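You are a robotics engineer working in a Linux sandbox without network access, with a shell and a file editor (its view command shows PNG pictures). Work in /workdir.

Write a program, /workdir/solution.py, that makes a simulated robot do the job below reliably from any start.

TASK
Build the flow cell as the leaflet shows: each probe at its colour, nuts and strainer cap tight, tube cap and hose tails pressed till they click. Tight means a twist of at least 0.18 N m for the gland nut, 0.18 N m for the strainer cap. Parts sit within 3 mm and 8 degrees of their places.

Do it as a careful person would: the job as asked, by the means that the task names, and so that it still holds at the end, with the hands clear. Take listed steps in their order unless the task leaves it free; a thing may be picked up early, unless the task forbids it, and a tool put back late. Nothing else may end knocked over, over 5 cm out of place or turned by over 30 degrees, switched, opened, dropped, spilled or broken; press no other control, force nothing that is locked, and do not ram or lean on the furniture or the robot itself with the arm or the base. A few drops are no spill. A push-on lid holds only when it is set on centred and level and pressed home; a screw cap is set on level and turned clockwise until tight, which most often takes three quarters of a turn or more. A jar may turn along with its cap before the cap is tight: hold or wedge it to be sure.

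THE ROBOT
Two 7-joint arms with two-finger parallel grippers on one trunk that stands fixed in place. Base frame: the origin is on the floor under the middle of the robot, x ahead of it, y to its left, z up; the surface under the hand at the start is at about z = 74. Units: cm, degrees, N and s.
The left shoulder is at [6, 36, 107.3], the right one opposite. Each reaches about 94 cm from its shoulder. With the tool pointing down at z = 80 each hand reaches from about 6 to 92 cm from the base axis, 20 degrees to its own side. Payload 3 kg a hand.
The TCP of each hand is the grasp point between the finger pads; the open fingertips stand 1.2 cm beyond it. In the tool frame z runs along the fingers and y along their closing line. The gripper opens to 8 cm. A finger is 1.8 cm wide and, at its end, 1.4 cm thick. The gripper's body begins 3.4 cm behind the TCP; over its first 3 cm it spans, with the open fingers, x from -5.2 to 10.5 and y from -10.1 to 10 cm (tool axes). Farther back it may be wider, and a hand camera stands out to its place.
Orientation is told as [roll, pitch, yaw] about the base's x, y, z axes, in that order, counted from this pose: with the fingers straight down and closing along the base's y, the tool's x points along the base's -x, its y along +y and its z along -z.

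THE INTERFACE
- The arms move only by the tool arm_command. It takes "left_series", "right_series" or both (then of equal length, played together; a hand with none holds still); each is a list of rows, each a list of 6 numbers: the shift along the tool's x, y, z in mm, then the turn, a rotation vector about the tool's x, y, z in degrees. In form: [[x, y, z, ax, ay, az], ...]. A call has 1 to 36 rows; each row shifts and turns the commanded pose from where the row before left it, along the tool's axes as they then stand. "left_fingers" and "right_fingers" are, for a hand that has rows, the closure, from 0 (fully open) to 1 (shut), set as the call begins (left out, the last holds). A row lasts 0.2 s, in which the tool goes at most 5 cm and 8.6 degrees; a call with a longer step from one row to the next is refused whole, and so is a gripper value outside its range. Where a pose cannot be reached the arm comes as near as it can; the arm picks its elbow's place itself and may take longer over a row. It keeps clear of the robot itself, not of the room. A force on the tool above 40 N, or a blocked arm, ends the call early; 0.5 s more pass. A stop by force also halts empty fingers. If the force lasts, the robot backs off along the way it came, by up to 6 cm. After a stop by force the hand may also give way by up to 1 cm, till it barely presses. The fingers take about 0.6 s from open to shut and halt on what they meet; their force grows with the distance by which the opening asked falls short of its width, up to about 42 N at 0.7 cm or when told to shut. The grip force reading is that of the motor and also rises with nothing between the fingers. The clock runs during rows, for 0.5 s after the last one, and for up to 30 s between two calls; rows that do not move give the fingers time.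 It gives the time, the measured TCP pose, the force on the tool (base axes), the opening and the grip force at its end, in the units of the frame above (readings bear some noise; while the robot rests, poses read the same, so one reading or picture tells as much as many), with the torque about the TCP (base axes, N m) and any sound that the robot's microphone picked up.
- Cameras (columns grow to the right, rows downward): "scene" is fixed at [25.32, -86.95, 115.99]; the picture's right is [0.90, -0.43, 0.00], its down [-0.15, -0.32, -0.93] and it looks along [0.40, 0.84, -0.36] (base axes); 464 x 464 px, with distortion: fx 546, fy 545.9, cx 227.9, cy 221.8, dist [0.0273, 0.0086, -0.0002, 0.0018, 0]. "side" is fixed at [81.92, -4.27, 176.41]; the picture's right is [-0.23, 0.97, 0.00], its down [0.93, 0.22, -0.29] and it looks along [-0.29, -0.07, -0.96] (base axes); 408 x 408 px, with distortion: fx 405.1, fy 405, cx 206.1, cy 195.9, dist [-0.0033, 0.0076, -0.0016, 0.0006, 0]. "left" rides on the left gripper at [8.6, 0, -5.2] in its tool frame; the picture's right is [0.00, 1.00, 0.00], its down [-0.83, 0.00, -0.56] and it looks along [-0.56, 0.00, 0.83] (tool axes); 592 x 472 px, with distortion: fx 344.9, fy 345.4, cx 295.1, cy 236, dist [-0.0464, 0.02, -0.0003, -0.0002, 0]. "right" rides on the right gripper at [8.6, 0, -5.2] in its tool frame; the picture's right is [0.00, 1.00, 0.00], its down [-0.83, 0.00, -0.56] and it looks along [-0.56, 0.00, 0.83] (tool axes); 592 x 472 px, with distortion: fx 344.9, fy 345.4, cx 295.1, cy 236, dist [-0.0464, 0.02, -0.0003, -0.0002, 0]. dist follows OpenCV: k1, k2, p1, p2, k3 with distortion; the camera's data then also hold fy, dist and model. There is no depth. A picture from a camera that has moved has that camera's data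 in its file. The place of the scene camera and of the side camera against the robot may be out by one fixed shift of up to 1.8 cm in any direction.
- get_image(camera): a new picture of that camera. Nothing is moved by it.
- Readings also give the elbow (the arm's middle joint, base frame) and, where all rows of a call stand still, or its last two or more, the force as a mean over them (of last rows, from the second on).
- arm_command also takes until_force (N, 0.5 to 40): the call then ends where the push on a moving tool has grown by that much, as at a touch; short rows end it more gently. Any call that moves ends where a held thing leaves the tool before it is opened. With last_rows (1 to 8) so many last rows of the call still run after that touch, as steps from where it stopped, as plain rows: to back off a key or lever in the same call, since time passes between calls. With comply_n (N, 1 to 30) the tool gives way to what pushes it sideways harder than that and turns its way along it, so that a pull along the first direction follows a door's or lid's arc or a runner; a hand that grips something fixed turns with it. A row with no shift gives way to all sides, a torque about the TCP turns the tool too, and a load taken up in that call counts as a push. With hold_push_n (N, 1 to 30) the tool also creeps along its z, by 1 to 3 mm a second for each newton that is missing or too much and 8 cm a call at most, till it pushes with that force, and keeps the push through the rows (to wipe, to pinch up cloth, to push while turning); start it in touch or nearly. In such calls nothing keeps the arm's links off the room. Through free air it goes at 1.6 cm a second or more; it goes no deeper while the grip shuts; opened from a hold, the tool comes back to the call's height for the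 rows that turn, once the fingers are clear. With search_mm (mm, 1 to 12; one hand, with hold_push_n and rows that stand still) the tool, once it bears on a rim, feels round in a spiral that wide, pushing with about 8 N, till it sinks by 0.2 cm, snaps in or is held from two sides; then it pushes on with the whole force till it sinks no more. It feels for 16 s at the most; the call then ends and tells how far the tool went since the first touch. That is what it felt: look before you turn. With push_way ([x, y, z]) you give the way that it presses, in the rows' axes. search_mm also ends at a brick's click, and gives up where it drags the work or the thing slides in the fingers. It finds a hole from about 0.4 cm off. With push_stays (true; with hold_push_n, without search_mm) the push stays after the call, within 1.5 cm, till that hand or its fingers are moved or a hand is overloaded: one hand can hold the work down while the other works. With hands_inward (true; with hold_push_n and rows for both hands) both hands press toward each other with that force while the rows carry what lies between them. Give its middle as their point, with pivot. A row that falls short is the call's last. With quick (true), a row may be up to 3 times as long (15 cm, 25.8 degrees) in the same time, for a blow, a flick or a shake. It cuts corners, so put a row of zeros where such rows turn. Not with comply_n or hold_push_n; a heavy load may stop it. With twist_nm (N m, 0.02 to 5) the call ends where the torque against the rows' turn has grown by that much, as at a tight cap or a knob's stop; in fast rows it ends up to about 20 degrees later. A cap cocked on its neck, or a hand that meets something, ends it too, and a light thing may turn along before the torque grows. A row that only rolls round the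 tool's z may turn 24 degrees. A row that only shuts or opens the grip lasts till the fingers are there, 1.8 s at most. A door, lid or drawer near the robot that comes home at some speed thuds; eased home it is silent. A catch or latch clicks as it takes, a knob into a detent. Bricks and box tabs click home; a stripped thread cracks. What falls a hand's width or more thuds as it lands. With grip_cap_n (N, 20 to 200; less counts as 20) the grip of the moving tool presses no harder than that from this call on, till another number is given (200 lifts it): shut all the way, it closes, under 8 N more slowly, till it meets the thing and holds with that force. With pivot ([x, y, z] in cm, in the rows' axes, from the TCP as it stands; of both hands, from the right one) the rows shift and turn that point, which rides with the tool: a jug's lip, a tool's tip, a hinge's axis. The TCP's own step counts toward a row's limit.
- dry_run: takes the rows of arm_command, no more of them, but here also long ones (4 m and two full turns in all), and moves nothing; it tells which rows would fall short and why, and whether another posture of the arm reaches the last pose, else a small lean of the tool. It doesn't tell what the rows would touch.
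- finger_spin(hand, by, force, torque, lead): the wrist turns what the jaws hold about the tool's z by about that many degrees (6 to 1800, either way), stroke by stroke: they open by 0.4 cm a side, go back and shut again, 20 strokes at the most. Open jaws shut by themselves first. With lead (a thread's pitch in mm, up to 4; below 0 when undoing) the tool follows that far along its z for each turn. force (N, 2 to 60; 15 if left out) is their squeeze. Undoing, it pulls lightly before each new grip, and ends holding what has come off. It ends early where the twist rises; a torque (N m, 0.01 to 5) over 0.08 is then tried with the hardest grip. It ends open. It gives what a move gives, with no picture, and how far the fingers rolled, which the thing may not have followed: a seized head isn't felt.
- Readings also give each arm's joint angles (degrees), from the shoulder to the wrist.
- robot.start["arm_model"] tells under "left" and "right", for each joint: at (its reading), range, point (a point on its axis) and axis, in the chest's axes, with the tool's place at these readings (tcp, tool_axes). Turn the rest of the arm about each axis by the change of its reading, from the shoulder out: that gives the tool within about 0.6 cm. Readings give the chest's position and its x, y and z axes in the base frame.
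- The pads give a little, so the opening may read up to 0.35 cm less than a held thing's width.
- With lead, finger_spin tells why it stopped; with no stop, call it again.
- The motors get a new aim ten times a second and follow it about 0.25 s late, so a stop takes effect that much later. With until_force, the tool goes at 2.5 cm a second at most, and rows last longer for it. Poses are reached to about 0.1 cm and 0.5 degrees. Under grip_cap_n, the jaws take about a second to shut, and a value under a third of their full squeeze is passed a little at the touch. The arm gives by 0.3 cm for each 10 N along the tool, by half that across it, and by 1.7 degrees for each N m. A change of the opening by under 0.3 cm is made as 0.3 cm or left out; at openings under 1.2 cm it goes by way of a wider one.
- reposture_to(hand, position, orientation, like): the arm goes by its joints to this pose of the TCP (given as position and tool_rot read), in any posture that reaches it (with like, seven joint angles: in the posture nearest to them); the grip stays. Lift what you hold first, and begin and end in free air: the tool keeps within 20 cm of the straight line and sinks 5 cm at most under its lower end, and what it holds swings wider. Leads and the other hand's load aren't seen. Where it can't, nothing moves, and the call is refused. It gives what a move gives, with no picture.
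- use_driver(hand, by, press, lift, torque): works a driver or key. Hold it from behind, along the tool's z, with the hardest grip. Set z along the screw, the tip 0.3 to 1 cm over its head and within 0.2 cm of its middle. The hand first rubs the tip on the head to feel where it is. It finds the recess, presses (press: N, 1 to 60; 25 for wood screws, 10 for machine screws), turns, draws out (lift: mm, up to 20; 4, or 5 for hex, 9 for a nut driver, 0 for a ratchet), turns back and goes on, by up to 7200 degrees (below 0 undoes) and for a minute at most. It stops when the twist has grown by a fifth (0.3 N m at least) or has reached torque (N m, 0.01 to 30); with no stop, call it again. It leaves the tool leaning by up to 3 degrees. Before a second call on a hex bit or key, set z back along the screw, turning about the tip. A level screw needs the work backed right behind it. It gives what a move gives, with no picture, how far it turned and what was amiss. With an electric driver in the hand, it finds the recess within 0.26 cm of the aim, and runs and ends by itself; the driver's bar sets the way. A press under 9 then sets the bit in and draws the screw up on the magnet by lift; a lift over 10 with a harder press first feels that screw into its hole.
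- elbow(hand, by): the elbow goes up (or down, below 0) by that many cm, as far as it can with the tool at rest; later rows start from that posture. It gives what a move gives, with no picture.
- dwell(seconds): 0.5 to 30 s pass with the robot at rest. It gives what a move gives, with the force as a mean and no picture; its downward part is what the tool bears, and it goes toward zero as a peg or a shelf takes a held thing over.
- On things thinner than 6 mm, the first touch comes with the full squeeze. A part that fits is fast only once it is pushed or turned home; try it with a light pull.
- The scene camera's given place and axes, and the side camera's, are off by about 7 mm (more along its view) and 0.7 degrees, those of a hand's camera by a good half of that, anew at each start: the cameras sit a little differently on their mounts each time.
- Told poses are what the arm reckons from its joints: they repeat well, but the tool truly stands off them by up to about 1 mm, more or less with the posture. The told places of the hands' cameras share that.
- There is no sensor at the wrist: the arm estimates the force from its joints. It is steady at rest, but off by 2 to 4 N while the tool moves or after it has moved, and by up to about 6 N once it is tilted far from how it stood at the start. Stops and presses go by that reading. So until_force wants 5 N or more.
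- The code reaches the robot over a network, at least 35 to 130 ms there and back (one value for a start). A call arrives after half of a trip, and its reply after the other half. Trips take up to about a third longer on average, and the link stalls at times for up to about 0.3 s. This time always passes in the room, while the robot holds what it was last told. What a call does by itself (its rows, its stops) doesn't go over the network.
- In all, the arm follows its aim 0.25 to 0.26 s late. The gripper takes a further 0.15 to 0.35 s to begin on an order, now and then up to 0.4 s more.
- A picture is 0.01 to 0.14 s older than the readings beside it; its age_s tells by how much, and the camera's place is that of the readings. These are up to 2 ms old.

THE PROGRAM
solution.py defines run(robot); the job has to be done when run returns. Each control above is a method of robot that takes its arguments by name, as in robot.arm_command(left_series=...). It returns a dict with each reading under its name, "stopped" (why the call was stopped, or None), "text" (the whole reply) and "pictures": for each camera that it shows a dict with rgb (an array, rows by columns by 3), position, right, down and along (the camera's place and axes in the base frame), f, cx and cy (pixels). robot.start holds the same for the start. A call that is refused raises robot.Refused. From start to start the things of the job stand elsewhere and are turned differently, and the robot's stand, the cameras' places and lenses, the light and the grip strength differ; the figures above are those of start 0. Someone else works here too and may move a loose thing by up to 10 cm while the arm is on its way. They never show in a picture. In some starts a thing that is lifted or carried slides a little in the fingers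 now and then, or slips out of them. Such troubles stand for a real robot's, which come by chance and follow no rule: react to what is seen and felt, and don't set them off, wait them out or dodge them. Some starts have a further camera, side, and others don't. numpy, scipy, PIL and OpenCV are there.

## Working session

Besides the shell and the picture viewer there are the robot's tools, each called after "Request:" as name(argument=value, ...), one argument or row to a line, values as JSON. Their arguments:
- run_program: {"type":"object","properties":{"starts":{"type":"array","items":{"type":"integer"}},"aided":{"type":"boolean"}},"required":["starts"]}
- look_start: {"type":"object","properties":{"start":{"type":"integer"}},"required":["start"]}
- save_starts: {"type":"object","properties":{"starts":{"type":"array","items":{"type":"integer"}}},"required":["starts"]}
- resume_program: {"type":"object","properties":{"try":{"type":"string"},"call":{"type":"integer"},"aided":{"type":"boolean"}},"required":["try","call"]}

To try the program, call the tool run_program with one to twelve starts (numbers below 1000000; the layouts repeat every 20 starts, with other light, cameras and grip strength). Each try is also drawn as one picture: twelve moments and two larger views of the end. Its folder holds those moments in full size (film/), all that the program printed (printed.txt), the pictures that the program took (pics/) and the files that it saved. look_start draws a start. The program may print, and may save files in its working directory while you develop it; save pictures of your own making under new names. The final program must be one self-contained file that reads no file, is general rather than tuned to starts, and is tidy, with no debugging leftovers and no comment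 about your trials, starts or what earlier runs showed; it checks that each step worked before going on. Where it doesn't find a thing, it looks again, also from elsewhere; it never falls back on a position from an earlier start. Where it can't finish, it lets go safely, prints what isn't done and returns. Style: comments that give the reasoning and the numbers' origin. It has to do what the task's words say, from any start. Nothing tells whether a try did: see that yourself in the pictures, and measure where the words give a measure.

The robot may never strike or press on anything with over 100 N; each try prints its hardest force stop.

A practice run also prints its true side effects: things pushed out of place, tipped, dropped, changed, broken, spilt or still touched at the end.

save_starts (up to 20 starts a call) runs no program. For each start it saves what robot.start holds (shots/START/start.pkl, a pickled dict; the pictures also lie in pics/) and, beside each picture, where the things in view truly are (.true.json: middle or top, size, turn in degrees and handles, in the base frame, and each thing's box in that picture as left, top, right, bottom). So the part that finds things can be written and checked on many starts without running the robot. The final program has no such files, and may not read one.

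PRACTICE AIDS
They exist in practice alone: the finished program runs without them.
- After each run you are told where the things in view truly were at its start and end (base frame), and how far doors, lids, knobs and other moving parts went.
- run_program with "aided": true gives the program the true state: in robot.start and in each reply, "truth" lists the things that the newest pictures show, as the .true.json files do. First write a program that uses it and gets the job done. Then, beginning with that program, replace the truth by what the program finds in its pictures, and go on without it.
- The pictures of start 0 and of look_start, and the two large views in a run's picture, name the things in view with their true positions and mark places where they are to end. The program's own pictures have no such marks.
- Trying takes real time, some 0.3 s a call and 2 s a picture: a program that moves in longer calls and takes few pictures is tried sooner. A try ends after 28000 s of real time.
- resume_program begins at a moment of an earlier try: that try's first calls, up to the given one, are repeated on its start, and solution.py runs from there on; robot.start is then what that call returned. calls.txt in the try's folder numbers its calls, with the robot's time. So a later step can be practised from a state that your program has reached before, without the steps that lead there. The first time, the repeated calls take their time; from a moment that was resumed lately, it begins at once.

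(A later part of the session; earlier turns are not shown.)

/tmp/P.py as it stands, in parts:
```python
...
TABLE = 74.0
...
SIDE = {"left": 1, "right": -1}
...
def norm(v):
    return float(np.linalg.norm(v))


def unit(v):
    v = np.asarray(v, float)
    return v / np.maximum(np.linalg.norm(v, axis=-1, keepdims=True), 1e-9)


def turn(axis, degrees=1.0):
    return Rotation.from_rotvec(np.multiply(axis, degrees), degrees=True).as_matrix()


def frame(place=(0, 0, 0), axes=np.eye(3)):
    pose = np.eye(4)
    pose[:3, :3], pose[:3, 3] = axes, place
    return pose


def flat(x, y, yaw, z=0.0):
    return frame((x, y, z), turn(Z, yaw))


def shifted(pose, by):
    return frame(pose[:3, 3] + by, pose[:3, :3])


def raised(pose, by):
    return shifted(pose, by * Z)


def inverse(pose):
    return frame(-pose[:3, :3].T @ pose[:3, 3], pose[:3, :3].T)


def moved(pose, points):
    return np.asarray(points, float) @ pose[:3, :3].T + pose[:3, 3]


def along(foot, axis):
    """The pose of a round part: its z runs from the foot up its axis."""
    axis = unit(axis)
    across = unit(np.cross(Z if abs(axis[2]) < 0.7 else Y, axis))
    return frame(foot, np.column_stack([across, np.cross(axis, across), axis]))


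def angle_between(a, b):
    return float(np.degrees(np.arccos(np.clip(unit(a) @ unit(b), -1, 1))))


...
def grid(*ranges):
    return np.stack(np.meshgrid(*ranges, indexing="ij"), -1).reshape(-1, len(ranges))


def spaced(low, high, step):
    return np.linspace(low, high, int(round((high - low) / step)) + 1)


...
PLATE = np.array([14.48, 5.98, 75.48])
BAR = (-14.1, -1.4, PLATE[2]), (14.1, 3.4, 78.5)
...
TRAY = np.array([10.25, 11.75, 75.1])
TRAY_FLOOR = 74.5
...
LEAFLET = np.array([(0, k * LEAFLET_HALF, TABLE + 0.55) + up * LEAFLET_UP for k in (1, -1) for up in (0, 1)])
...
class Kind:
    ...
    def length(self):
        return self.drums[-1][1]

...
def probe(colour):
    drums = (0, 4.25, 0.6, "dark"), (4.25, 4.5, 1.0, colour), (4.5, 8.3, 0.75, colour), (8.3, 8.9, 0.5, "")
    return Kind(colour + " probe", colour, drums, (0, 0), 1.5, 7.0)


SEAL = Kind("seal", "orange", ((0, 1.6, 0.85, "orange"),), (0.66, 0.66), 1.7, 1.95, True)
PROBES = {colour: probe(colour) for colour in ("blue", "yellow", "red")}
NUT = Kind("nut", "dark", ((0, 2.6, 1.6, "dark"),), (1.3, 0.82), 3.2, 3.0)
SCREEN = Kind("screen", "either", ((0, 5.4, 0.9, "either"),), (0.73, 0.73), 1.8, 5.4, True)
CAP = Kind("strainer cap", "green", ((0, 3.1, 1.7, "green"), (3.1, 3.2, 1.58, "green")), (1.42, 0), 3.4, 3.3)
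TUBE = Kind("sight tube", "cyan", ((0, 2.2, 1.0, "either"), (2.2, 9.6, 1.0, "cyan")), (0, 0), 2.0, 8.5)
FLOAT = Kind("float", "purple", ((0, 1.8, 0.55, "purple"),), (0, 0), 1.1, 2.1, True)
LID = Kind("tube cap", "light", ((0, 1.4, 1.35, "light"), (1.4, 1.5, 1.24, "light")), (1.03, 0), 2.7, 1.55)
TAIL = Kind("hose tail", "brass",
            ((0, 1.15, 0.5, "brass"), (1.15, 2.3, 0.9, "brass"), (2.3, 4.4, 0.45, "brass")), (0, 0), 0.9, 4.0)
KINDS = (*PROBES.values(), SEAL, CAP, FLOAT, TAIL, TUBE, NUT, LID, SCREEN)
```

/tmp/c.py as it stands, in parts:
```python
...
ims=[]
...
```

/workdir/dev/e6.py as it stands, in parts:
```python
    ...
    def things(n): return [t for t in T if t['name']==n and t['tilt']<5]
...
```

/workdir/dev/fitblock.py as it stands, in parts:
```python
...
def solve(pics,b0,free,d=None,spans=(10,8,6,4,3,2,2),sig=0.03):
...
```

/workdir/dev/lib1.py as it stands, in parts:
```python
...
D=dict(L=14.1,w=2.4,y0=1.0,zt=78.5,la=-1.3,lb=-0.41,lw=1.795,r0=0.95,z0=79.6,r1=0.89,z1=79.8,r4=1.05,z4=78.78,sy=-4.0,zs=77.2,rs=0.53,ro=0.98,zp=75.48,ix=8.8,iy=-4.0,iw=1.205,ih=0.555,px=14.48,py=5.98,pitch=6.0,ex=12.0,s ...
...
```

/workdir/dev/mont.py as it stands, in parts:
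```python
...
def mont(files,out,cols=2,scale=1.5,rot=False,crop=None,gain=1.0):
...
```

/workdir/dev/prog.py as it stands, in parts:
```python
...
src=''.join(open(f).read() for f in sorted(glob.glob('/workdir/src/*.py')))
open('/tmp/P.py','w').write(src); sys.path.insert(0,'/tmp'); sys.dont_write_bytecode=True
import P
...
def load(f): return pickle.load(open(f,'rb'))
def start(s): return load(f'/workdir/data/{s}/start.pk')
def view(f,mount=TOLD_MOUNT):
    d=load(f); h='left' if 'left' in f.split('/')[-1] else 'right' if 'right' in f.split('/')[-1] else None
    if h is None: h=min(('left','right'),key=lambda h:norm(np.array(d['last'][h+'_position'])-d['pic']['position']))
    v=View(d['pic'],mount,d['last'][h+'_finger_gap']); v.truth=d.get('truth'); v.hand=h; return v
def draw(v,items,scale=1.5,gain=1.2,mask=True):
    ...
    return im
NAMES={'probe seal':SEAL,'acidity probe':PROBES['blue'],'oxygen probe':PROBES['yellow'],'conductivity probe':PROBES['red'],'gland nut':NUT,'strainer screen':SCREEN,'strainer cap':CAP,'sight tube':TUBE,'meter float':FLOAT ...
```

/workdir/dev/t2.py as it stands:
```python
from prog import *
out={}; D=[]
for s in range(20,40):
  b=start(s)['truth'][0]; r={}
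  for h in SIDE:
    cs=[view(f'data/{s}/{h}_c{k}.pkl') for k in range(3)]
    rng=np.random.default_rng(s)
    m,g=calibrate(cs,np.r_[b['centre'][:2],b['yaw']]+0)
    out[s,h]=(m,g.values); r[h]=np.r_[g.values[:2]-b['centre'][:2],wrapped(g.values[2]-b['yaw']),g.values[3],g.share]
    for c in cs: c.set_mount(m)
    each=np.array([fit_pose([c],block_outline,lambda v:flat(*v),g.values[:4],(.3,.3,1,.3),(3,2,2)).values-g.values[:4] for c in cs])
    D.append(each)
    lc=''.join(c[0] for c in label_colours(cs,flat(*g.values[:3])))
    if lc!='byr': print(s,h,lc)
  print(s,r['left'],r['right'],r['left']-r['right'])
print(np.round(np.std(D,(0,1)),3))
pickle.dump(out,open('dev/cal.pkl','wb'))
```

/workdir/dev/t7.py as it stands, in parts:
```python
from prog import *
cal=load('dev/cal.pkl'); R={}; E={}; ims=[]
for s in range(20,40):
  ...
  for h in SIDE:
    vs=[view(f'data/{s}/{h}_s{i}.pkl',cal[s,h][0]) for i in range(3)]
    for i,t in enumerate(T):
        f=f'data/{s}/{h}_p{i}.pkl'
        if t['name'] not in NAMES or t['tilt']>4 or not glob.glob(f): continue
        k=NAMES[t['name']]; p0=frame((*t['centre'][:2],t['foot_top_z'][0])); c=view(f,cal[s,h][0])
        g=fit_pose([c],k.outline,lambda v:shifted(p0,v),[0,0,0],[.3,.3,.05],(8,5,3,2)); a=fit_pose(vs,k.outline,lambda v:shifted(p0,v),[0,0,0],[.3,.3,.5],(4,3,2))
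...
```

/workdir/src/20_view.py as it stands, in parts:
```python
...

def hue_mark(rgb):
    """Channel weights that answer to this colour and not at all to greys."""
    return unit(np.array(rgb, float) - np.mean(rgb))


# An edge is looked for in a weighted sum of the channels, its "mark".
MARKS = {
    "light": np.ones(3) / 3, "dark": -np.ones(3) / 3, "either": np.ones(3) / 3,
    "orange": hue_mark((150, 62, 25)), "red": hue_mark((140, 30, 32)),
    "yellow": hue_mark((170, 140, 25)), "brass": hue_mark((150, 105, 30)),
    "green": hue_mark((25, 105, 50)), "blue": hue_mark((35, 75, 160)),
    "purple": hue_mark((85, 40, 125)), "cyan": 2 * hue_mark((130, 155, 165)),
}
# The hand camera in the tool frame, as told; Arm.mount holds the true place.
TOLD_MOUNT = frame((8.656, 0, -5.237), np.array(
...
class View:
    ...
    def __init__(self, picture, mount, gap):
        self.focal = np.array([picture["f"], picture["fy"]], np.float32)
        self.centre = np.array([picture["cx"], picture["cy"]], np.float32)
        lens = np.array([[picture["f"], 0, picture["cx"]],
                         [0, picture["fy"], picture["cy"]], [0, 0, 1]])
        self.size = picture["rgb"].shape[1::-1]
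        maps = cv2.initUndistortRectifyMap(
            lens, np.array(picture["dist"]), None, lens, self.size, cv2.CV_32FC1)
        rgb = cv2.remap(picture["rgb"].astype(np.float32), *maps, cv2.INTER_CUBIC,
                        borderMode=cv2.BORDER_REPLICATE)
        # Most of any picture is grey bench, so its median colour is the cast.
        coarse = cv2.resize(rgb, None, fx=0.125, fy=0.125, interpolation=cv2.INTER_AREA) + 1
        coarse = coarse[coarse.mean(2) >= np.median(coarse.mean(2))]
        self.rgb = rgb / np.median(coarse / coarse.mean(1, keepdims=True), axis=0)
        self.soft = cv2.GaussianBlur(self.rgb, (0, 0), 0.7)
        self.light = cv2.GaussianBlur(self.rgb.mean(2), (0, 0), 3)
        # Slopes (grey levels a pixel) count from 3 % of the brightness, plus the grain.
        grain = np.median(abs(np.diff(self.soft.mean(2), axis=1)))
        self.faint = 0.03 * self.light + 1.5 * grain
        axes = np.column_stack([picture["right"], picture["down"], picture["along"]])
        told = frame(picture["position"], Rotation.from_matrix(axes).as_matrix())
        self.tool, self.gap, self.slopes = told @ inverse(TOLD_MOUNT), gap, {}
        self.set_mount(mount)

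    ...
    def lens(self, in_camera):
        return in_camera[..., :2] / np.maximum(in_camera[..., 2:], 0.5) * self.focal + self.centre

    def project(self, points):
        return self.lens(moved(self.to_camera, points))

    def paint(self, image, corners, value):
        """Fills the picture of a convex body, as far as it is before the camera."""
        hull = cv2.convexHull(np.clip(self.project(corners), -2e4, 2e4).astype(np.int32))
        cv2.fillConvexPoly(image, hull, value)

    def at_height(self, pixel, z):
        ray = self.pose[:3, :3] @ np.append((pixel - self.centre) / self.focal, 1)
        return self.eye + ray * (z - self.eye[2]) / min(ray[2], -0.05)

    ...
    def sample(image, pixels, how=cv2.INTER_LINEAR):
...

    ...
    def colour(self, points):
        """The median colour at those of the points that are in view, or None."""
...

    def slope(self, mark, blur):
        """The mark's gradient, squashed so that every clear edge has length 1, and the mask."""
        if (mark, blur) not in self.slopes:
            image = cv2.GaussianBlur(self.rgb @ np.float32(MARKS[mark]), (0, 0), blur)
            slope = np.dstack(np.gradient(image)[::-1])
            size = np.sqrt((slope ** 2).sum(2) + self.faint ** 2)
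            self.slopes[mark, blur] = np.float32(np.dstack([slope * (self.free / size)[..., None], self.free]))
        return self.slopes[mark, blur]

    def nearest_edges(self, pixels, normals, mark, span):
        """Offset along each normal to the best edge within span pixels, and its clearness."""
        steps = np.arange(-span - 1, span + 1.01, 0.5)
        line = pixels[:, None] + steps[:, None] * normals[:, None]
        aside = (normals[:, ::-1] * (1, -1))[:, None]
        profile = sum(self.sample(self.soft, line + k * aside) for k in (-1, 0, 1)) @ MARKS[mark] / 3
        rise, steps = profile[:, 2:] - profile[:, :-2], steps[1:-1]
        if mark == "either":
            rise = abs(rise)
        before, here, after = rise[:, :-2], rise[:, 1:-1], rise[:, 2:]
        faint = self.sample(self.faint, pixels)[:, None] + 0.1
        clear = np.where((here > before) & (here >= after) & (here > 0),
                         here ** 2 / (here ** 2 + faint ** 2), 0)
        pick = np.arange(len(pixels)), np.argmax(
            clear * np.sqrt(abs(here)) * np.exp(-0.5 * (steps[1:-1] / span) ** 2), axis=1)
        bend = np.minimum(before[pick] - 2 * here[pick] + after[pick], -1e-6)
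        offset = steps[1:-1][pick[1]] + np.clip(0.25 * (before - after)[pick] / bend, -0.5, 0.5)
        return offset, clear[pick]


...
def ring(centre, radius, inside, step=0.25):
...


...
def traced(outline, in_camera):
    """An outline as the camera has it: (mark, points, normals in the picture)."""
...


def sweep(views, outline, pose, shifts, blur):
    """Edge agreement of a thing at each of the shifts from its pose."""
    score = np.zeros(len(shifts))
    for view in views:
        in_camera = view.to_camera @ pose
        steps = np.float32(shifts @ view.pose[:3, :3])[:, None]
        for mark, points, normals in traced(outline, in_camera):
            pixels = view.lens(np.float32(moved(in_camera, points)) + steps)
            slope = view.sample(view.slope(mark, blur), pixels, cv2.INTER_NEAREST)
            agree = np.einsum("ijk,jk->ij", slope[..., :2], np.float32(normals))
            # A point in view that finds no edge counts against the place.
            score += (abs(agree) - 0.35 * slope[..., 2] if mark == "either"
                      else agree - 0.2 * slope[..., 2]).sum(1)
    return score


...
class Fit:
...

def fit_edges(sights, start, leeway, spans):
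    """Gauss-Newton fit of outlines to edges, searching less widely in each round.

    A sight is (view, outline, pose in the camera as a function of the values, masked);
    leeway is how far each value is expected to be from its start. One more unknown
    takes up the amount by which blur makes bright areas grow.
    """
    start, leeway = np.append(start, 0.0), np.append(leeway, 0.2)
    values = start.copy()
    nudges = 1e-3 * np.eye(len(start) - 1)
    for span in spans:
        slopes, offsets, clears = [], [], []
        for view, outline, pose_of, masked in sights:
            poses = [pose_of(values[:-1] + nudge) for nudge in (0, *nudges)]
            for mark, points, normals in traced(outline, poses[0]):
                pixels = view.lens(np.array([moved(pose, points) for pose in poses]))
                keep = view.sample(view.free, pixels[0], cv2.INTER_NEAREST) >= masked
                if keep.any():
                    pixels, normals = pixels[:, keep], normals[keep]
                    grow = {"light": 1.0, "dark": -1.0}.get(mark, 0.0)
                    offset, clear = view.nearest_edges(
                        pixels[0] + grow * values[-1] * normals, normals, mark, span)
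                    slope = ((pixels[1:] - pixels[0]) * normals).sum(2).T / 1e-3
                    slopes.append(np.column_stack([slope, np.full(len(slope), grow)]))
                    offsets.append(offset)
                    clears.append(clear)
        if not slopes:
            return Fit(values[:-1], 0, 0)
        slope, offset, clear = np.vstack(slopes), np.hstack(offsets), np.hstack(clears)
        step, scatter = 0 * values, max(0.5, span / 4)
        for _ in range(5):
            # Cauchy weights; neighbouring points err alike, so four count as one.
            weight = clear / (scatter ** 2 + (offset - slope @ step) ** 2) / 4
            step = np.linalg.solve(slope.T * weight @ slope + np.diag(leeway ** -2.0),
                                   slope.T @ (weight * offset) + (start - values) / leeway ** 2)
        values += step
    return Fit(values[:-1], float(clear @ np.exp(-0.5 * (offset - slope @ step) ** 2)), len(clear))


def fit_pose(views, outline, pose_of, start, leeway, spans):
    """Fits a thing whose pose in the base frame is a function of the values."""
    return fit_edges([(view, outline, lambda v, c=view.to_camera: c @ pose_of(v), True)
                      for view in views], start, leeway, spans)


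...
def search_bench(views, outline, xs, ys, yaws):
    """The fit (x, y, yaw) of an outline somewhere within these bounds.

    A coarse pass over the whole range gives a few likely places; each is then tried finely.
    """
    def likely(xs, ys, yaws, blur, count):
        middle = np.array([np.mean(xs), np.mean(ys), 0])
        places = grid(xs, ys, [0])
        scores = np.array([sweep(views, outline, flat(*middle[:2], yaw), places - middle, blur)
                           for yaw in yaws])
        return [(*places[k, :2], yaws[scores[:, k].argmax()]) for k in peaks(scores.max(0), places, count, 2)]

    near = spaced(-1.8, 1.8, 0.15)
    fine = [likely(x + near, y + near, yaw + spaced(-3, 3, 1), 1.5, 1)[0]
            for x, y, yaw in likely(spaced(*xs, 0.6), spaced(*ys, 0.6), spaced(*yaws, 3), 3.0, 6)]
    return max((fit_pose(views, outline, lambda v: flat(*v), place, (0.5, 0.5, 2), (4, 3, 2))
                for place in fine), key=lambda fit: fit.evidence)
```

View /workdir/v/m.png

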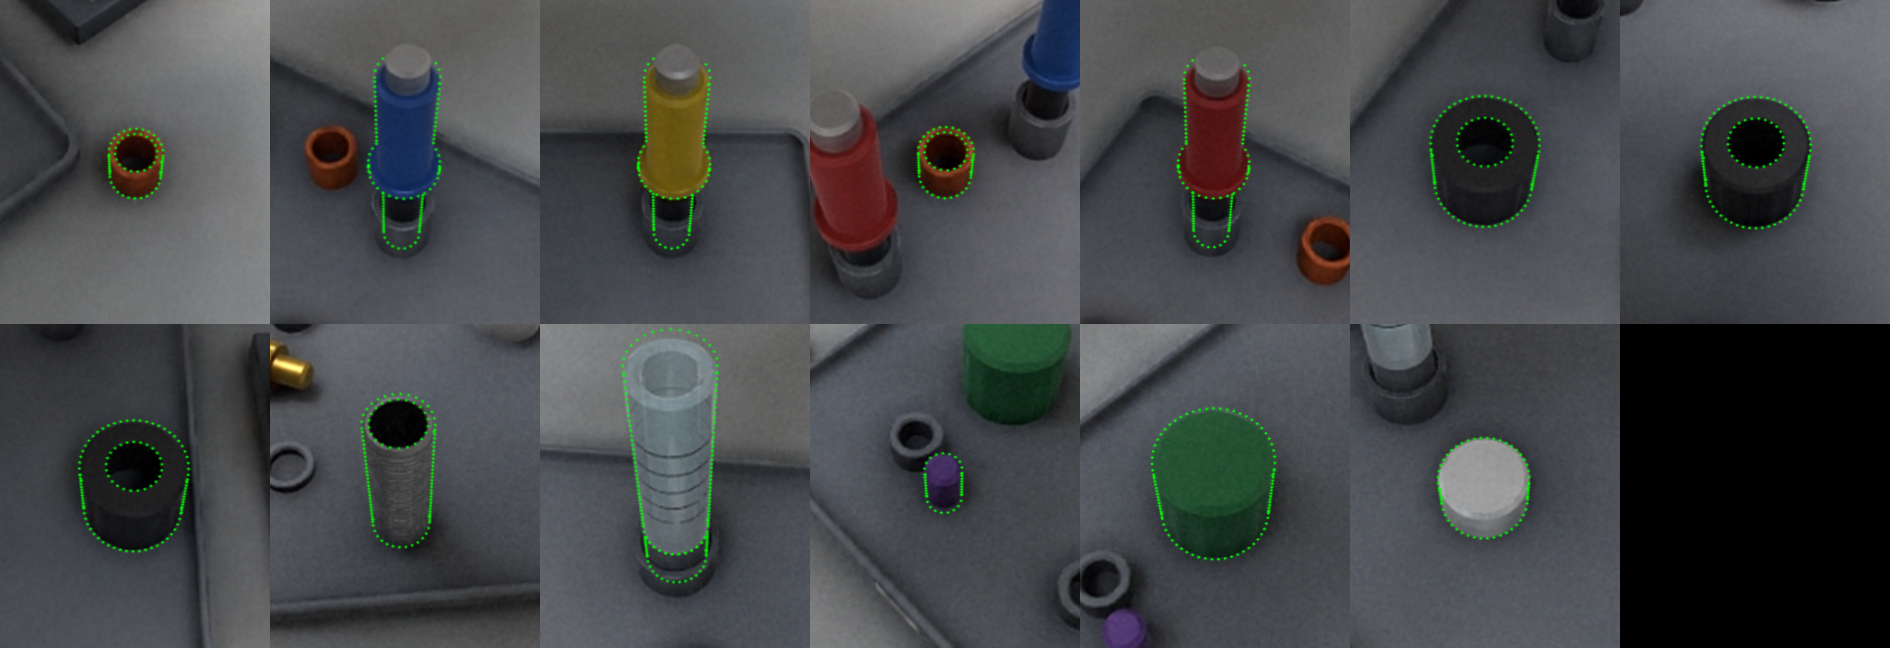

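```bash
cd /workdir && python3 - <<'EOF'
f='src/20_view.py'; s=open(f).read()
a=s.index('    "orange": hue_mark'); b=s.index('# The hand camera in the tool frame')
s=s[:a]+'''    "orange": unit((0.79, -0.22, -0.57)), "red": unit((0.82, -0.41, -0.41)),
    "yellow": unit((0.55, 0.25, -0.80)), "brass": unit((0.63, 0.13, -0.76)),
    "green": unit((-0.62, 0.77, -0.15)), "blue": unit((-0.62, -0.15, 0.77)),
    "purple": unit((-0.09, -0.66, 0.75)), "cyan": unit((-0.78, 0.18, 0.60)),
}
# The usual strength of each colour, as a share of the brightness.
SATURATION = {"orange": 0.95, "red": 1.0, "yellow": 0.84, "brass": 0.66, "green": 0.54,
              "blue": 0.8, "purple": 0.5, "cyan": 0.12}
'''+s[b:]
a=s.index('def hue_mark'); b=s.index('# An edge is looked')
s=s[:a]+s[b:]
s=s.replace('''# An edge is looked for in a weighted sum of the channels, its "mark".''','''# An edge is looked for in a weighted sum of the channels, its "mark". The colours' weights
# add up to zero, so they are blind to shadows and to grey things.''')
s=s.replace('''        # Slopes (grey levels a pixel) count from 3 % of the brightness, plus the grain.
        grain = np.median(abs(np.diff(self.soft.mean(2), axis=1)))
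        self.faint = 0.03 * self.light + 1.5 * grain
''','''        self.grain = np.diff(self.soft[::7], axis=1).reshape(-1, 3)
''')
s=s.replace('''    def slope(self, mark, blur):''','''    def faint(self, mark, light):
        """The slope (levels a pixel) from which an edge counts: above shading and grain."""
        return 0.03 * SATURATION.get(mark, 1) * light + 1.5 * np.median(abs(self.grain @ MARKS[mark]))

    def slope(self, mark, blur):''')
s=s.replace("self.faint ** 2","self.faint(mark, self.light) ** 2")
s=s.replace("faint = self.sample(self.faint, pixels)[:, None] + 0.1","faint = self.faint(mark, self.sample(self.light, pixels))[:, None] + 0.01")
open(f,'w').write(s)
EOF
cat > dev/t8.py <<'EOF'
from prog import *
from dataclasses import replace
cal=load('dev/cal.pkl'); D={}
for s in range(20,40,2):
  T=start(s)['truth']
  for h in SIDE:
    vs=[view(f'data/{s}/{h}_s{i}.pkl',cal[s,h][0]) for i in range(3)]
    for i,t in enumerate(T):
        f=f'data/{s}/{h}_p{i}.pkl'
        if t['name'] in ('sight tube','meter float','strainer cap','strainer screen','acidity probe','tube cap') and t['tilt']<4 and glob.glob(f):
            D.setdefault(NAMES[t['name']].name,[]).append((frame((*t['centre'][:2],t['foot_top_z'][0]-cal[s,h][1][3]*-1)),view(f,cal[s,h][0]),vs))
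def test(k,tag):
    E=[]
    for p0,c,vs in D[k.name]:
        g=fit_pose([c],k.outline,lambda v:shifted(p0,v),[0,0,0],[.3,.3,.03],(8,5,3,2)); a=fit_pose(vs,k.outline,lambda v:shifted(p0,v),[0,0,0],[.3,.3,.5],(4,3,2))
        d=g.values-a.values; E.append([g.share,a.share,a.values[2],d@c.tool[:3,0]])
    print(k.name,tag,np.round(np.median(E,0),3),np.round(np.std(E,0),3))
for b in(1.8,2.0,2.2,2.4):
  for r in (.95,1.):  test(replace(TUBE,drums=((0,b,r,'either'),(b,9.6,r,'cyan'))),(b,r))
for c in(.1,.2,.3):
  for r in(.5,.55): test(replace(FLOAT,drums=((0,c,r-c,'purple'),(c,1.8-c,r,'purple'),(1.8-c,1.8,r-c,'purple'))),(c,r))
for c in(.1,.2):
  for r in(1.65,1.7): test(replace(CAP,drums=((0,3.2-c,r,'green'),(3.2-c,3.2,r-c,'green'))),(c,r))
for r in(.85,.9):
  for b in (.7,.75): test(replace(SCREEN,drums=((0,5.4,r,'either'),),bores=(b,b)),(r,b))
for t in(8.1,8.2,8.3):
  for f in (4.15,4.25): test(replace(PROBES['blue'],drums=((0,f,.6,''),(f,4.5,1.,'blue'),(4.5,t,.75,'blue'),(t,8.9,.5,''))),(t,f))
EOF
python3 dev/t8.py
```

```text
sight tube (1.8, 0.95) [0.51 0.53 0.04 0.04] [0.03 0.04 0.05 0.09]
sight tube (1.8, 1.0) [ 0.58  0.5  -0.16 -0.09] [0.06 0.05 0.07 0.16]
sight tube (2.0, 0.95) [0.51 0.56 0.08 0.02] [0.04 0.04 0.16 0.07]
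sight tube (2.0, 1.0) [ 0.59  0.51 -0.08 -0.2 ] [0.04 0.05 0.05 0.12]
sight tube (2.2, 0.95) [ 0.52  0.59  0.11 -0.01] [0.04 0.04 0.09 0.04]
sight tube (2.2, 1.0) [ 0.61  0.55 -0.04 -0.14] [0.06 0.05 0.16 0.09]
sight tube (2.4, 0.95) [0.57 0.61 0.11 0.  ] [0.03 0.04 0.06 0.03]
sight tube (2.4, 1.0) [ 0.62  0.58 -0.01 -0.05] [0.07 0.06 0.07 0.04]
float (0.1, 0.5) [ 0.77  0.83  0.1  -0.04] [0.18 0.04 0.07 0.06]
float (0.1, 0.55) [ 0.81  0.71 -0.01 -0.01] [0.2  0.05 0.09 0.06]
float (0.2, 0.5) [ 0.69  0.84  0.16 -0.04] [0.16 0.04 0.09 0.06]
float (0.2, 0.55) [ 0.87  0.75  0.07 -0.04] [0.21 0.05 0.07 0.06]
float (0.3, 0.5) [0.63 0.83 0.23 0.02] [0.14 0.04 0.15 0.11]
float (0.3, 0.55) [ 0.8   0.78  0.14 -0.08] [0.19 0.04 0.08 0.06]
strainer cap (0.1, 1.65) [ 0.82  0.85  0.1  -0.  ] [0.03 0.02 0.04 0.04]
strainer cap (0.1, 1.7) [ 0.8   0.78 -0.03 -0.02] [0.02 0.02 0.05 0.04]
strainer cap (0.2, 1.65) [ 0.75  0.86  0.18 -0.01] [0.04 0.03 0.04 0.04]
strainer cap (0.2, 1.7) [ 0.88  0.8   0.07 -0.06] [0.01 0.02 0.05 0.04]
screen (0.85, 0.7) [ 0.55  0.61  0.01 -0.04] [0.05 0.06 0.08 0.03]
screen (0.85, 0.75) [ 0.52  0.6   0.01 -0.04] [0.06 0.07 0.1  0.05]
screen (0.9, 0.7) [ 0.6   0.64  0.09 -0.04] [0.12 0.05 0.11 0.04]
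screen (0.9, 0.75) [ 0.58  0.62  0.06 -0.05] [0.12 0.05 0.08 0.05]
blue probe (8.1, 4.15) [ 0.92  0.86  0.23 -0.09] [0.01 0.04 0.04 0.04]
blue probe (8.1, 4.25) [ 0.9   0.87  0.17 -0.04] [0.01 0.03 0.04 0.04]
blue probe (8.2, 4.15) [ 0.89  0.85  0.23 -0.08] [0.01 0.03 0.04 0.04]
blue probe (8.2, 4.25) [ 0.89  0.86  0.15 -0.04] [0.01 0.03 0.04 0.04]
blue probe (8.3, 4.15) [ 0.86  0.85  0.23 -0.09] [0.01 0.03 0.04 0.04]
blue probe (8.3, 4.25) [ 0.87  0.86  0.14 -0.04] [0.01 0.03 0.04 0.04]
```

```bash
cd /workdir && python3 - <<'EOF'
f='src/20_view.py'; s=open(f).read()
a=s.index('def fit_edges'); b=s.index('def fit_pose')
s=s[:a]+'''def fit_edges(sights, start, leeway, spans):
    """Gauss-Newton fit of outlines to edges, searching less widely in each round.

    A sight is (view, outline, pose in the camera as a function of the values, masked);
    leeway is how far each value is expected to be from its start. Two more unknowns take
    up the pixels by which blur makes bright areas grow and coloured ones shrink.
    """
    count = len(start)
    start, leeway = np.append(start, (0.0, -0.3)), np.append(leeway, (0.2, 0.2))
    values = start.copy()
    for span in spans:
        slopes, offsets, clears = [], [], []
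        for view, outline, pose_of, masked in sights:
            poses = [pose_of(values[:count] + nudge) for nudge in (0, *1e-3 * np.eye(count))]
            for mark, points, normals in traced(outline, poses[0]):
                pixels = view.lens(np.array([moved(pose, points) for pose in poses]))
                keep = view.sample(view.free, pixels[0], cv2.INTER_NEAREST) >= masked
                if not keep.any():
                    continue
                pixels, normals = pixels[:, keep], normals[keep]
                grow = np.array({"light": (1, 0), "dark": (-1, 0), "either": (0, 0)}.get(mark, (0, 1)))
                offset, clear = view.nearest_edges(
                    pixels[0] - (grow @ values[count:]) * normals, normals, mark, span)
                slope = ((pixels[1:] - pixels[0]) * normals).sum(2).T / 1e-3
                slopes.append(np.column_stack([slope, np.tile(-grow, (len(slope), 1))]))
                offsets.append(offset)
                clears.append(clear)
        if not slopes:
            return Fit(values[:count], 0, 0)
        slope, offset, clear = np.vstack(slopes), np.hstack(offsets), np.hstack(clears)
        step, scatter = 0 * values, max(0.5, span / 4)
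        for _ in range(5):
            # Cauchy weights; neighbouring points err alike, so four count as one.
            weight = clear / (scatter ** 2 + (offset - slope @ step) ** 2) / 4
            step = np.linalg.solve(slope.T * weight @ slope + np.diag(leeway ** -2.0),
                                   slope.T @ (weight * offset) + (start - values) / leeway ** 2)
        values += step
    return Fit(values[:count], float(clear @ np.exp(-0.5 * (offset - slope @ step) ** 2)), len(clear))


'''+s[b:]
open(f,'w').write(s)
f='dev/t8.py'; s=open(f).read()
s=s.replace("-cal[s,h][1][3]*-1","+cal[s,h][1][3]+.05")
s=s[:s.index('for b in(1.8')]+'''
for b in(2.3,2.4,2.5,2.6): test(replace(TUBE,drums=((0,b,1,'either'),(b,9.6,1,'cyan'))),(b,))
for c in(.1,.15,.2): test(replace(FLOAT,drums=((0,c,.55-c,'purple'),(c,1.8-c,.55,'purple'),(1.8-c,1.8,.55-c,'purple'))),(c,))
for c in(.1,.15,.2): test(replace(CAP,drums=((0,3.2-c,1.7,'green'),(3.2-c,3.2,1.7-c,'green'))),(c,))
for c in(.1,.15,.2): test(replace(LID,drums=((0,1.5-c,1.35,'light'),(1.5-c,1.5,1.35-c,'light'))),(c,))
for t in(8.1,8.2):
  for f,g in ((4.25,4.5),(4.3,4.55),(4.35,4.6)): test(replace(PROBES['blue'],drums=((0,f,.6,''),(f,g,1.,'blue'),(g,t,.75,'blue'),(t,8.9,.5,''))),(t,f))
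'''
open(f,'w').write(s)
EOF
python3 dev/t2.py | tail -1; python3 dev/t8.py
```

```text
[0.01 0.01 0.03 0.02]
sight tube (2.3,) [ 0.61  0.6   0.03 -0.08] [0.06 0.04 0.09 0.07]
sight tube (2.4,) [ 0.61  0.61  0.05 -0.02] [0.06 0.04 0.07 0.04]
sight tube (2.5,) [0.63 0.62 0.03 0.03] [0.06 0.05 0.05 0.03]
sight tube (2.6,) [0.66 0.62 0.   0.06] [0.06 0.05 0.04 0.03]
float (0.1,) [ 0.84  0.83  0.04 -0.01] [0.21 0.04 0.06 0.05]
float (0.15,) [ 0.87  0.84  0.07 -0.02] [0.22 0.04 0.06 0.05]
float (0.2,) [ 0.87  0.84  0.1  -0.03] [0.22 0.04 0.06 0.05]
strainer cap (0.1,) [0.87 0.86 0.04 0.01] [0.02 0.03 0.03 0.04]
strainer cap (0.15,) [ 0.89  0.86  0.08 -0.01] [0.02 0.03 0.03 0.04]
strainer cap (0.2,) [ 0.9   0.86  0.11 -0.02] [0.01 0.03 0.03 0.04]
tube cap (0.1,) [0.94 0.87 0.04 0.01] [0.01 0.04 0.06 0.06]
tube cap (0.15,) [0.95 0.87 0.07 0.  ] [0.01 0.04 0.06 0.06]
tube cap (0.2,) [ 0.95  0.87  0.11 -0.01] [0.02 0.04 0.06 0.06]
blue probe (8.1, 4.25) [ 0.89  0.88  0.11 -0.01] [0.02 0.03 0.04 0.04]
blue probe (8.1, 4.3) [0.89 0.87 0.06 0.01] [0.01 0.03 0.04 0.04]
blue probe (8.1, 4.35) [0.89 0.88 0.02 0.04] [0.01 0.03 0.04 0.04]
blue probe (8.2, 4.25) [0.89 0.87 0.09 0.  ] [0.01 0.03 0.04 0.04]
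blue probe (8.2, 4.3) [0.9  0.88 0.05 0.02] [0.01 0.03 0.04 0.04]
blue probe (8.2, 4.35) [0.9  0.88 0.01 0.04] [0.01 0.03 0.04 0.04]
```

```bash
cd /workdir && python3 - <<'EOF'
f='src/40_parts.py'; s=open(f).read()
s=s.replace('''(0, 4.25, 0.6, "dark"), (4.25, 4.5, 1.0, colour), (4.5, 8.3, 0.75, colour), (8.3, 8.9, 0.5, "")''','''(0, 4.3, 0.6, "dark"), (4.3, 4.55, 1.0, colour), (4.55, 8.2, 0.75, colour), (8.2, 8.9, 0.5, "")''')
s=s.replace('''((0, 3.1, 1.7, "green"), (3.1, 3.2, 1.58, "green"))''','''((0, 3.07, 1.7, "green"), (3.07, 3.2, 1.57, "green"))''')
s=s.replace('''((0, 2.2, 1.0, "either"), (2.2, 9.6, 1.0, "cyan"))''','''((0, 2.45, 1.0, "either"), (2.45, 9.6, 1.0, "cyan"))''')
s=s.replace('''((0, 1.8, 0.55, "purple"),)''','''((0, 1.8, 0.45, "purple"), (0.12, 1.68, 0.55, "purple"))''')
s=s.replace('''((0, 1.4, 1.35, "light"), (1.4, 1.5, 1.24, "light"))''','''((0, 1.38, 1.35, "light"), (1.38, 1.5, 1.23, "light"))''')
s=s.replace("return self.drums[-1][1]","return max(drum[1] for drum in self.drums)")
s+='''@dataclass(eq=False)
class Part:
    kind: Kind
    pose: np.ndarray
    fit: Fit = None

    @property
    def axis(self):
        return self.pose[:3, 2]

    def at(self, height):
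        return self.pose[:3, 3] + height * self.axis

    @property
    def middle(self):
        return self.at(self.kind.length / 2)

    @property
    def upright(self):
        return self.axis[2] > 0.9

    @property
    def lying(self):
        return abs(self.axis[2]) < 0.9

    def skin(self, *args):
        return moved(self.pose, self.kind.skin(*args))


def refit(views, part, leeway, spans, pivot=None):
    """The part fitted anew; leeway is for shifts (base axes) and tilts about a height on it."""
    pivot = part.kind.length / 2 if pivot is None else pivot
    level = along(part.at(pivot), part.axis)

    def pose_of(v):
        return shifted(level, v[:3]) @ frame(axes=turn((v[3], v[4], 0))) @ frame(-pivot * Z)

    fit = fit_pose(views, part.kind.outline, pose_of, np.zeros(5), leeway, spans)
    return Part(part.kind, pose_of(fit.values), fit)


def colour_fits(views, part):
    """Whether most views show the part's own colour where it should be."""
    kind, votes = part.kind, []
    for view in views:
        own = view.colour(part.skin(kind.mark, -0.2))
        around = view.colour(ring(part.middle, kind.radius + 1.5, 1)[0])
        if own is None or around is None:
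            continue
        tint, contrast = own / own.mean() - 1, own.mean() / around.mean()
        if kind.mark in SATURATION:
            nearest = max(SATURATION, key=lambda mark: MARKS[mark] @ tint)
            votes.append(nearest == kind.mark and 0.5 < norm(tint) / SATURATION[kind.mark] < 2)
        else:
            low, high = {"dark": (0, 0.75), "light": (1.05, 9), "either": (0.4, 1.7)}[kind.mark]
            votes.append(norm(tint) < (0.2 if kind.mark == "dark" else 0.1) and low < contrast < high)
    return sum(votes) >= max(1, len(votes) / 2)


def rest_axes(kind):
    """The ways in which a part can rest: upright, upside down, or lying in any direction."""
    headings = np.arange(0, 180 if kind.alike else 360, 20 if kind.stubby else 10)
    return [Z, *[-Z] * (kind.stubby and not kind.alike), *(turn(Z, h)[:, 0] for h in headings)]


def best_rest(views, kind, floor_at, middle_for, reach, axes):
    """The resting pose that best explains the pictures; middle_for(axis) says where to try."""
    shifts = grid(spaced(-reach, reach, 0.15), spaced(-reach, reach, 0.15), [0])
    tried = []
    for axis in axes:
        pose = along(middle_for(axis) - kind.length / 2 * axis, axis)
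        scores = sweep(views, kind.outline, pose, shifts, 0.11)
        tried.append((scores.max(), Part(kind, shifted(pose, shifts[scores.argmax()]))))
    tried.sort(key=lambda pair: -pair[0])
    lying = [part for _, part in tried if part.lying]
    # The best lying pose is also tried end for end: the two differ only in small features.
    reverse = [part for part in lying if part.axis @ lying[0].axis < -0.7]
    fitted = []
    for part in [part for _, part in tried if not part.lying] + lying[:2] + reverse[:1]:
        for _ in range(2):
            lowest = part.middle[2] - (kind.radius if part.lying else kind.length / 2)
            part = Part(kind, raised(part.pose, floor_at(part.middle) - lowest))
            part = refit(views, part, (0.3, 0.3, 0.25, 9, 9) if part.lying else (0.3, 0.3, 0.1, 1, 1), (5, 3, 2))
        fitted.append(part)
    fitted = [part for part in fitted if part.fit.share > 0.42 and colour_fits(views, part)]
    return max(fitted, key=lambda part: part.fit.evidence, default=None)


def blobs(view, kind, open_area):
    """Middles of the patches that could be such a part."""
    scale = view.focal[0] / max(view.eye[2] - TABLE, 10) * 0.85
    smooth = cv2.GaussianBlur(view.rgb, (0, 0), 2.2 if kind.mark == "cyan" else 1.1)
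    light = smooth.mean(2)
    if kind.mark in SATURATION:
        amount = smooth @ MARKS[kind.mark]
        mask = ((amount > 0.5 * SATURATION[kind.mark] * (light + 6))
                & (amount > 0.96 * np.linalg.norm(smooth - light[..., None], axis=2)))
        thinnest = 0.6 if kind.mark == "cyan" else 0.2
    else:
        small = np.clip(cv2.resize(light, None, fx=0.25, fy=0.25), 0, 255).astype(np.uint8)
        ground = cv2.resize(cv2.medianBlur(small, int(scale * 1.3) * 2 + 1), view.size)
        mask = {"dark": light < 0.7 * ground, "light": light > 1.1 * ground,
                "either": light < 0.5 * ground}[kind.mark]
        thinnest = {"dark": 1.5, "light": 1.1, "either": 0.6}[kind.mark]
    disc = cv2.getStructuringElement(cv2.MORPH_ELLIPSE, (max(2, int(thinnest * scale)),) * 2)
    mask = cv2.morphologyEx(np.uint8(mask) * open_area, cv2.MORPH_OPEN, disc)
    _, _, stats, middles = cv2.connectedComponentsWithStats(mask)
    areas = stats[1:, cv2.CC_STAT_AREA] / scale ** 2
    return [middles[1 + k] for k in np.argsort(-areas) if 0.25 < areas[k] < 60]


def find_parts(views, wanted, bench):
    """Loose parts in the pictures; wanted tells how many of each kind there can be."""
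    areas = [bench.open_area(view) for view in views]
    found = []
    for kind in (kind for kind in KINDS if wanted.get(kind)):
        marked = [drum for drum in kind.drums if drum[3] == kind.mark]
        # The height of the patch's middle on the part; of a screen only the bore is black.
        spot = kind.length if kind is SCREEN else (marked[0][0] + marked[-1][1]) / 2
        candidates, tried = [], []
        for view, area in zip(views, areas):
            while True:
                fresh = [pixel for pixel in blobs(view, kind, area)
                         if all(other is not view or norm(pixel - old) > 6 for other, old in tried)
                         and bench.covers(view.at_height(pixel, TABLE + 1))]
                if not fresh:
                    break
                pixel = fresh[0]
                tried.append((view, pixel))

                def middle_for(axis):
                    above = {1: spot, -1: kind.length - spot}.get(round(axis[2]), kind.radius)
                    floor = bench.floor_at(view.at_height(pixel, TABLE + 0.3 + above))
                    return view.at_height(pixel, floor + above) + (kind.length / 2 - spot) * axis

                part = best_rest(views, kind, bench.floor_at, middle_for, 1.5, rest_axes(kind))
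                if part:
                    candidates.append(part)
                    for other, other_area in zip(views, areas):
                        other.paint(other_area, part.skin(None, 0.15), 0)
        candidates.sort(key=lambda part: -part.fit.evidence)
        kept = []
        for part in candidates:
            if all(norm(part.middle - other.middle) > 0.7 * (kind.radius + other.kind.radius)
                   for other in found + kept):
                kept.append(part)
        found += kept[:wanted[kind]]
    return found


'''
open(f,'w').write(s)
f='src/20_view.py'; s=open(f).read()
s=s.replace('''    """Edge agreement of a thing at each of the shifts from its pose."""''','''    """Edge agreement of a thing at each of the shifts from its pose; blur is in cm."""''')
s=s.replace('''        steps = np.float32(shifts @''','''        width = np.clip(round(2 * blur * view.focal[0] / norm(pose[:2, 3] - view.eye[:2], view.eye[2] - TABLE)) / 2, 1.5, 5)
        steps = np.float32(shifts @''').replace('''norm(pose[:2, 3] - view.eye[:2], view.eye[2] - TABLE)''','''norm(view.eye - (*pose[:2, 3], max(pose[2, 3], TABLE)))''')
s=s.replace("view.slope(mark, blur), pixels","view.slope(mark, width), pixels")
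s=s.replace("spaced(-3, 3, 1), 1.5, 1)","spaced(-3, 3, 1), 0.14, 1)").replace("spaced(*yaws, 3), 3.0, 6)","spaced(*yaws, 3), 0.33, 6)")
open(f,'w').write(s)
EOF
cat > src/50_map.py <<'EOF'
# ------------------------------------------------------- what is on the bench

def corners(low, high):
    return grid(*zip(low, high)).astype(float)


@dataclass
class Bench:
    block: np.ndarray = None
    leaflet: np.ndarray = None
    trays: dict = field(default_factory=dict)
    loose: list = field(default_factory=list)
    fitted: list = field(default_factory=list)

    @staticmethod
    def covers(point):
        return 36 < point[0] < 92 and abs(point[1]) < 72

    def floor_at(self, point):
        """The height of whatever a part would rest on here."""
        x, y, _ = moved(inverse(self.block), point)
        if abs(x) < PLATE[0] and abs(y) < PLATE[1]:
            return BAR[1][2] if BAR[0][1] < y < BAR[1][1] else PLATE[2]
        on_tray = any((abs(moved(inverse(tray), point)[:2]) < TRAY[:2]).all() for tray in self.trays.values())
        return TRAY_FLOOR if on_tray else TABLE

    def open_area(self, view, on_block=False):
        """Where a picture can show a loose part: the leaflet and the labels have parts' colours."""
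        area = view.free.copy()
        behind = LEAFLET[[1, 3]] * (1, 1, 0) + TABLE * Z
        view.paint(area, moved(self.leaflet, np.vstack([LEAFLET, behind])), 0)
        if not on_block:
            view.paint(area, moved(self.block, corners((*-PLATE[:2], TABLE), PLATE)), 0)
            view.paint(area, moved(self.block, corners(BAR[0], (*BAR[1][:2], 79.8))), 0)
        for part in self.fitted:
            view.paint(area, part.skin(None, 0.2), 0)
        return area


EOF
cat >> dev/prog.py <<'EOF'
WANT={'left':{SEAL:3,NUT:3,**{k:1 for k in PROBES.values()}},'right':{SCREEN:1,CAP:1,TUBE:1,FLOAT:1,LID:1,TAIL:2}}
def bench_of(s):
    cal=load('/workdir/dev/cal.pkl'); T={**load('/workdir/dev/trays20.pkl'),**load('/workdir/dev/trays30.pkl')}
    return Bench(flat(*cal[s,'left'][1][:3]),flat(*T[s,'leftL']),{h:flat(*T[s,h]) for h in SIDE})
def state(p): return 'U' if p.upright else 'L' if p.lying else 'I'
EOF
cat > dev/t9.py <<'EOF'
from prog import *
cal=load('dev/cal.pkl'); out={}
for s in range(int(sys.argv[1]),int(sys.argv[2])):
  B=bench_of(s); T=[t for t in start(s)['truth'] if t['name'] in NAMES]; line=f'{s}'; F=[]
  for h in SIDE:
    vs=[view(f'data/{s}/{h}_s{i}.pkl',cal[s,h][0]) for i in range(3)]; t0=time.time()
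    F+=find_parts(vs,WANT[h],B); line+=f' {time.time()-t0:.0f}s'
  used=set(); worst=0
  for t in T:
    c=[p for p in F if p.kind is NAMES[t['name']] and norm(p.middle-t['centre'])<1]
    if not c: line+=f' MISS {t["name"]} {t["centre"]}'; continue
    p=c[0]; used.add(p); worst=max(worst,norm(p.middle-t['centre'])); tilt=angle_between(p.axis,Z)
    if abs(tilt-t['tilt'])>8 or norm(p.middle-t['centre'])>.35: line+=f' OFF {t["name"]} {tilt:.0f}/{t["tilt"]} {p.middle-t["centre"]}'
  for p in F:
    if p not in used: line+=f' +{p.kind.name} {state(p)} {p.middle.round(1)} {p.fit.share:.2f}'
  print(line,f'worst {worst:.2f} n={len(F)} minshare {min((round(p.fit.share,2),p.kind.name) for p in F)}',flush=True); out[s]=[(p.kind.name,p.pose) for p in F]
pickle.dump(out,open(f'dev/parts{sys.argv[1]}.pkl','wb'))
EOF
sed -i "s#open('/tmp/P.py','w').write(src); sys.path.insert(0,'/tmp')#import os; os.makedirs(f'/tmp/p{os.getpid()}',exist_ok=True); open(f'/tmp/p{os.getpid()}/P.py','w').write(src); sys.path.insert(0,f'/tmp/p{os.getpid()}')#" dev/prog.py; rm -f /tmp/P.py
cat > dev/two.sh <<'EOF'
#!/bin/bash
export OMP_NUM_THREADS=1 OPENBLAS_NUM_THREADS=1
python3 $1 20 30 "${@:2}" > /tmp/a.txt 2>&1 & python3 $1 30 40 "${@:2}" > /tmp/b.txt 2>&1; wait; cat /tmp/a.txt /tmp/b.txt
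EOF
chmod +x dev/two.sh; dev/two.sh dev/t9.py
```

```text
20 16s 7s MISS strainer screen [56.8, -46.7, 77.2] +hose tail L [ 59.3 -36.8  75.6] 0.80 +screen L [ 56.  -28.2  75.1] 0.54 worst 0.28 n=16 minshare (0.54, 'screen')
21 10s 10s +hose tail L [ 54.6 -25.6  75.6] 0.72 worst 0.19 n=16 minshare (0.57, 'sight tube')
22 11s 10s +hose tail L [ 52.8 -42.9  75.4] 0.75 worst 0.18 n=16 minshare (0.61, 'sight tube')
23 12s 11s +hose tail L [ 65.8 -36.2  75.4] 0.76 worst 0.16 n=16 minshare (0.53, 'screen')
24 13s 8s +hose tail L [ 56.1 -40.4  75.3] 0.71 worst 0.18 n=16 minshare (0.62, 'screen')
25 12s 7s +hose tail L [ 53.4 -35.6  75.2] 0.61 worst 0.17 n=16 minshare (0.6, 'screen')
26 12s 8s +hose tail L [ 51.8 -31.3  74.9] 0.73 worst 0.25 n=16 minshare (0.64, 'sight tube')
27 12s 9s +hose tail U [ 56.7 -23.2  76.8] 0.81 worst 0.29 n=16 minshare (0.55, 'sight tube')
28 13s 12s +hose tail L [ 55.7 -33.1  75.5] 0.76 worst 0.13 n=16 minshare (0.56, 'sight tube')
29 11s 9s +hose tail L [ 55.5 -24.2  75.5] 0.77 worst 0.23 n=16 minshare (0.62, 'sight tube')
30 13s 7s +hose tail L [ 55.4 -18.1  75.5] 0.82 worst 0.22 n=16 minshare (0.65, 'red probe')
31 12s 11s +hose tail L [ 54.2 -38.8  75.3] 0.80 worst 0.23 n=16 minshare (0.5, 'screen')
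32 12s 17s +hose tail L [ 55.5 -38.4  75.4] 0.75 worst 0.32 n=16 minshare (0.59, 'sight tube')
33 12s 9s +hose tail L [ 57.6 -14.6  75.6] 0.85 worst 0.27 n=16 minshare (0.63, 'screen')
34 13s 33s +hose tail L [ 51.3 -37.7  75.5] 0.71 worst 0.24 n=16 minshare (0.56, 'screen')
35 12s 13s +hose tail L [ 52.8 -31.5  74.9] 0.73 worst 0.25 n=16 minshare (0.66, 'sight tube')
36 11s 10s +hose tail L [ 53.3 -29.3  75.3] 0.67 worst 0.16 n=16 minshare (0.61, 'sight tube')
37 12s 23s +hose tail L [ 50.4 -41.1  75.1] 0.72 worst 0.14 n=16 minshare (0.57, 'sight tube')
38 12s 11s +hose tail L [ 57.6 -38.1  75.6] 0.82 worst 0.21 n=16 minshare (0.64, 'screen')
39 11s 10s OFF probe seal 94/90 [ 0.04 -0.02  0.36] +hose tail L [ 54.4 -31.5  75.5] 0.70 worst 0.36 n=16 minshare (0.56, 'seal')
```

```bash
cd /workdir && cat > dev/t10.py <<'EOF'
from prog import *
cal=load('dev/cal.pkl'); ims=[]
for s in (47,48,49,50):
  for i in range(3):
    v=view(f'runs/007_start{s}/right_s{i}.pkl')
    for t in v.truth:
        if t['name']=='strainer screen':
            print(s,i,t); uv=v.project(np.array([t['centre']]))[0]; ims.append(cv2.getRectSubPix(draw(v,[],2,1.3,False),(220,220),tuple(map(float,uv*2))))
for s in (20,31,34):
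  t=[t for t in start(s)['truth'] if t['name']=='strainer screen'][0]
  for i in range(3):
    v=view(f'data/{s}/right_s{i}.pkl'); uv=v.project(np.array([t['centre']]))[0]; ims.append(cv2.getRectSubPix(draw(v,[],2,1.3,False),(220,220),tuple(map(float,uv*2))))
mont(ims,'v/m.png',7,1.1)
EOF
python3 dev/t10.py
```

```text
48 0 {'name': 'strainer screen', 'centre': [63.5, -28.1, 75.4], 'size': [1.8, 1.8, 5.4], 'yaw': -5.0, 'tilt': 90, 'foot_top_z': [74.1, 76.6]}
48 1 {'name': 'strainer screen', 'centre': [63.5, -28.1, 75.4], 'size': [1.8, 1.8, 5.4], 'yaw': -5.0, 'tilt': 90, 'foot_top_z': [74.1, 76.6]}
48 2 {'name': 'strainer screen', 'centre': [63.5, -28.1, 75.4], 'size': [1.8, 1.8, 5.4], 'yaw': -5.0, 'tilt': 90, 'foot_top_z': [74.1, 76.6]}
49 0 {'name': 'strainer screen', 'centre': [61.1, -12.8, 75.7], 'size': [1.8, 1.8, 5.4], 'yaw': -1.0, 'tilt': 110, 'foot_top_z': [73.8, 77.6]}
49 1 {'name': 'strainer screen', 'centre': [61.1, -12.8, 75.7], 'size': [1.8, 1.8, 5.4], 'yaw': -1.0, 'tilt': 110, 'foot_top_z': [73.8, 77.6]}
49 2 {'name': 'strainer screen', 'centre': [61.1, -12.8, 75.7], 'size': [1.8, 1.8, 5.4], 'yaw': -1.0, 'tilt': 110, 'foot_top_z': [73.8, 77.6]}
```

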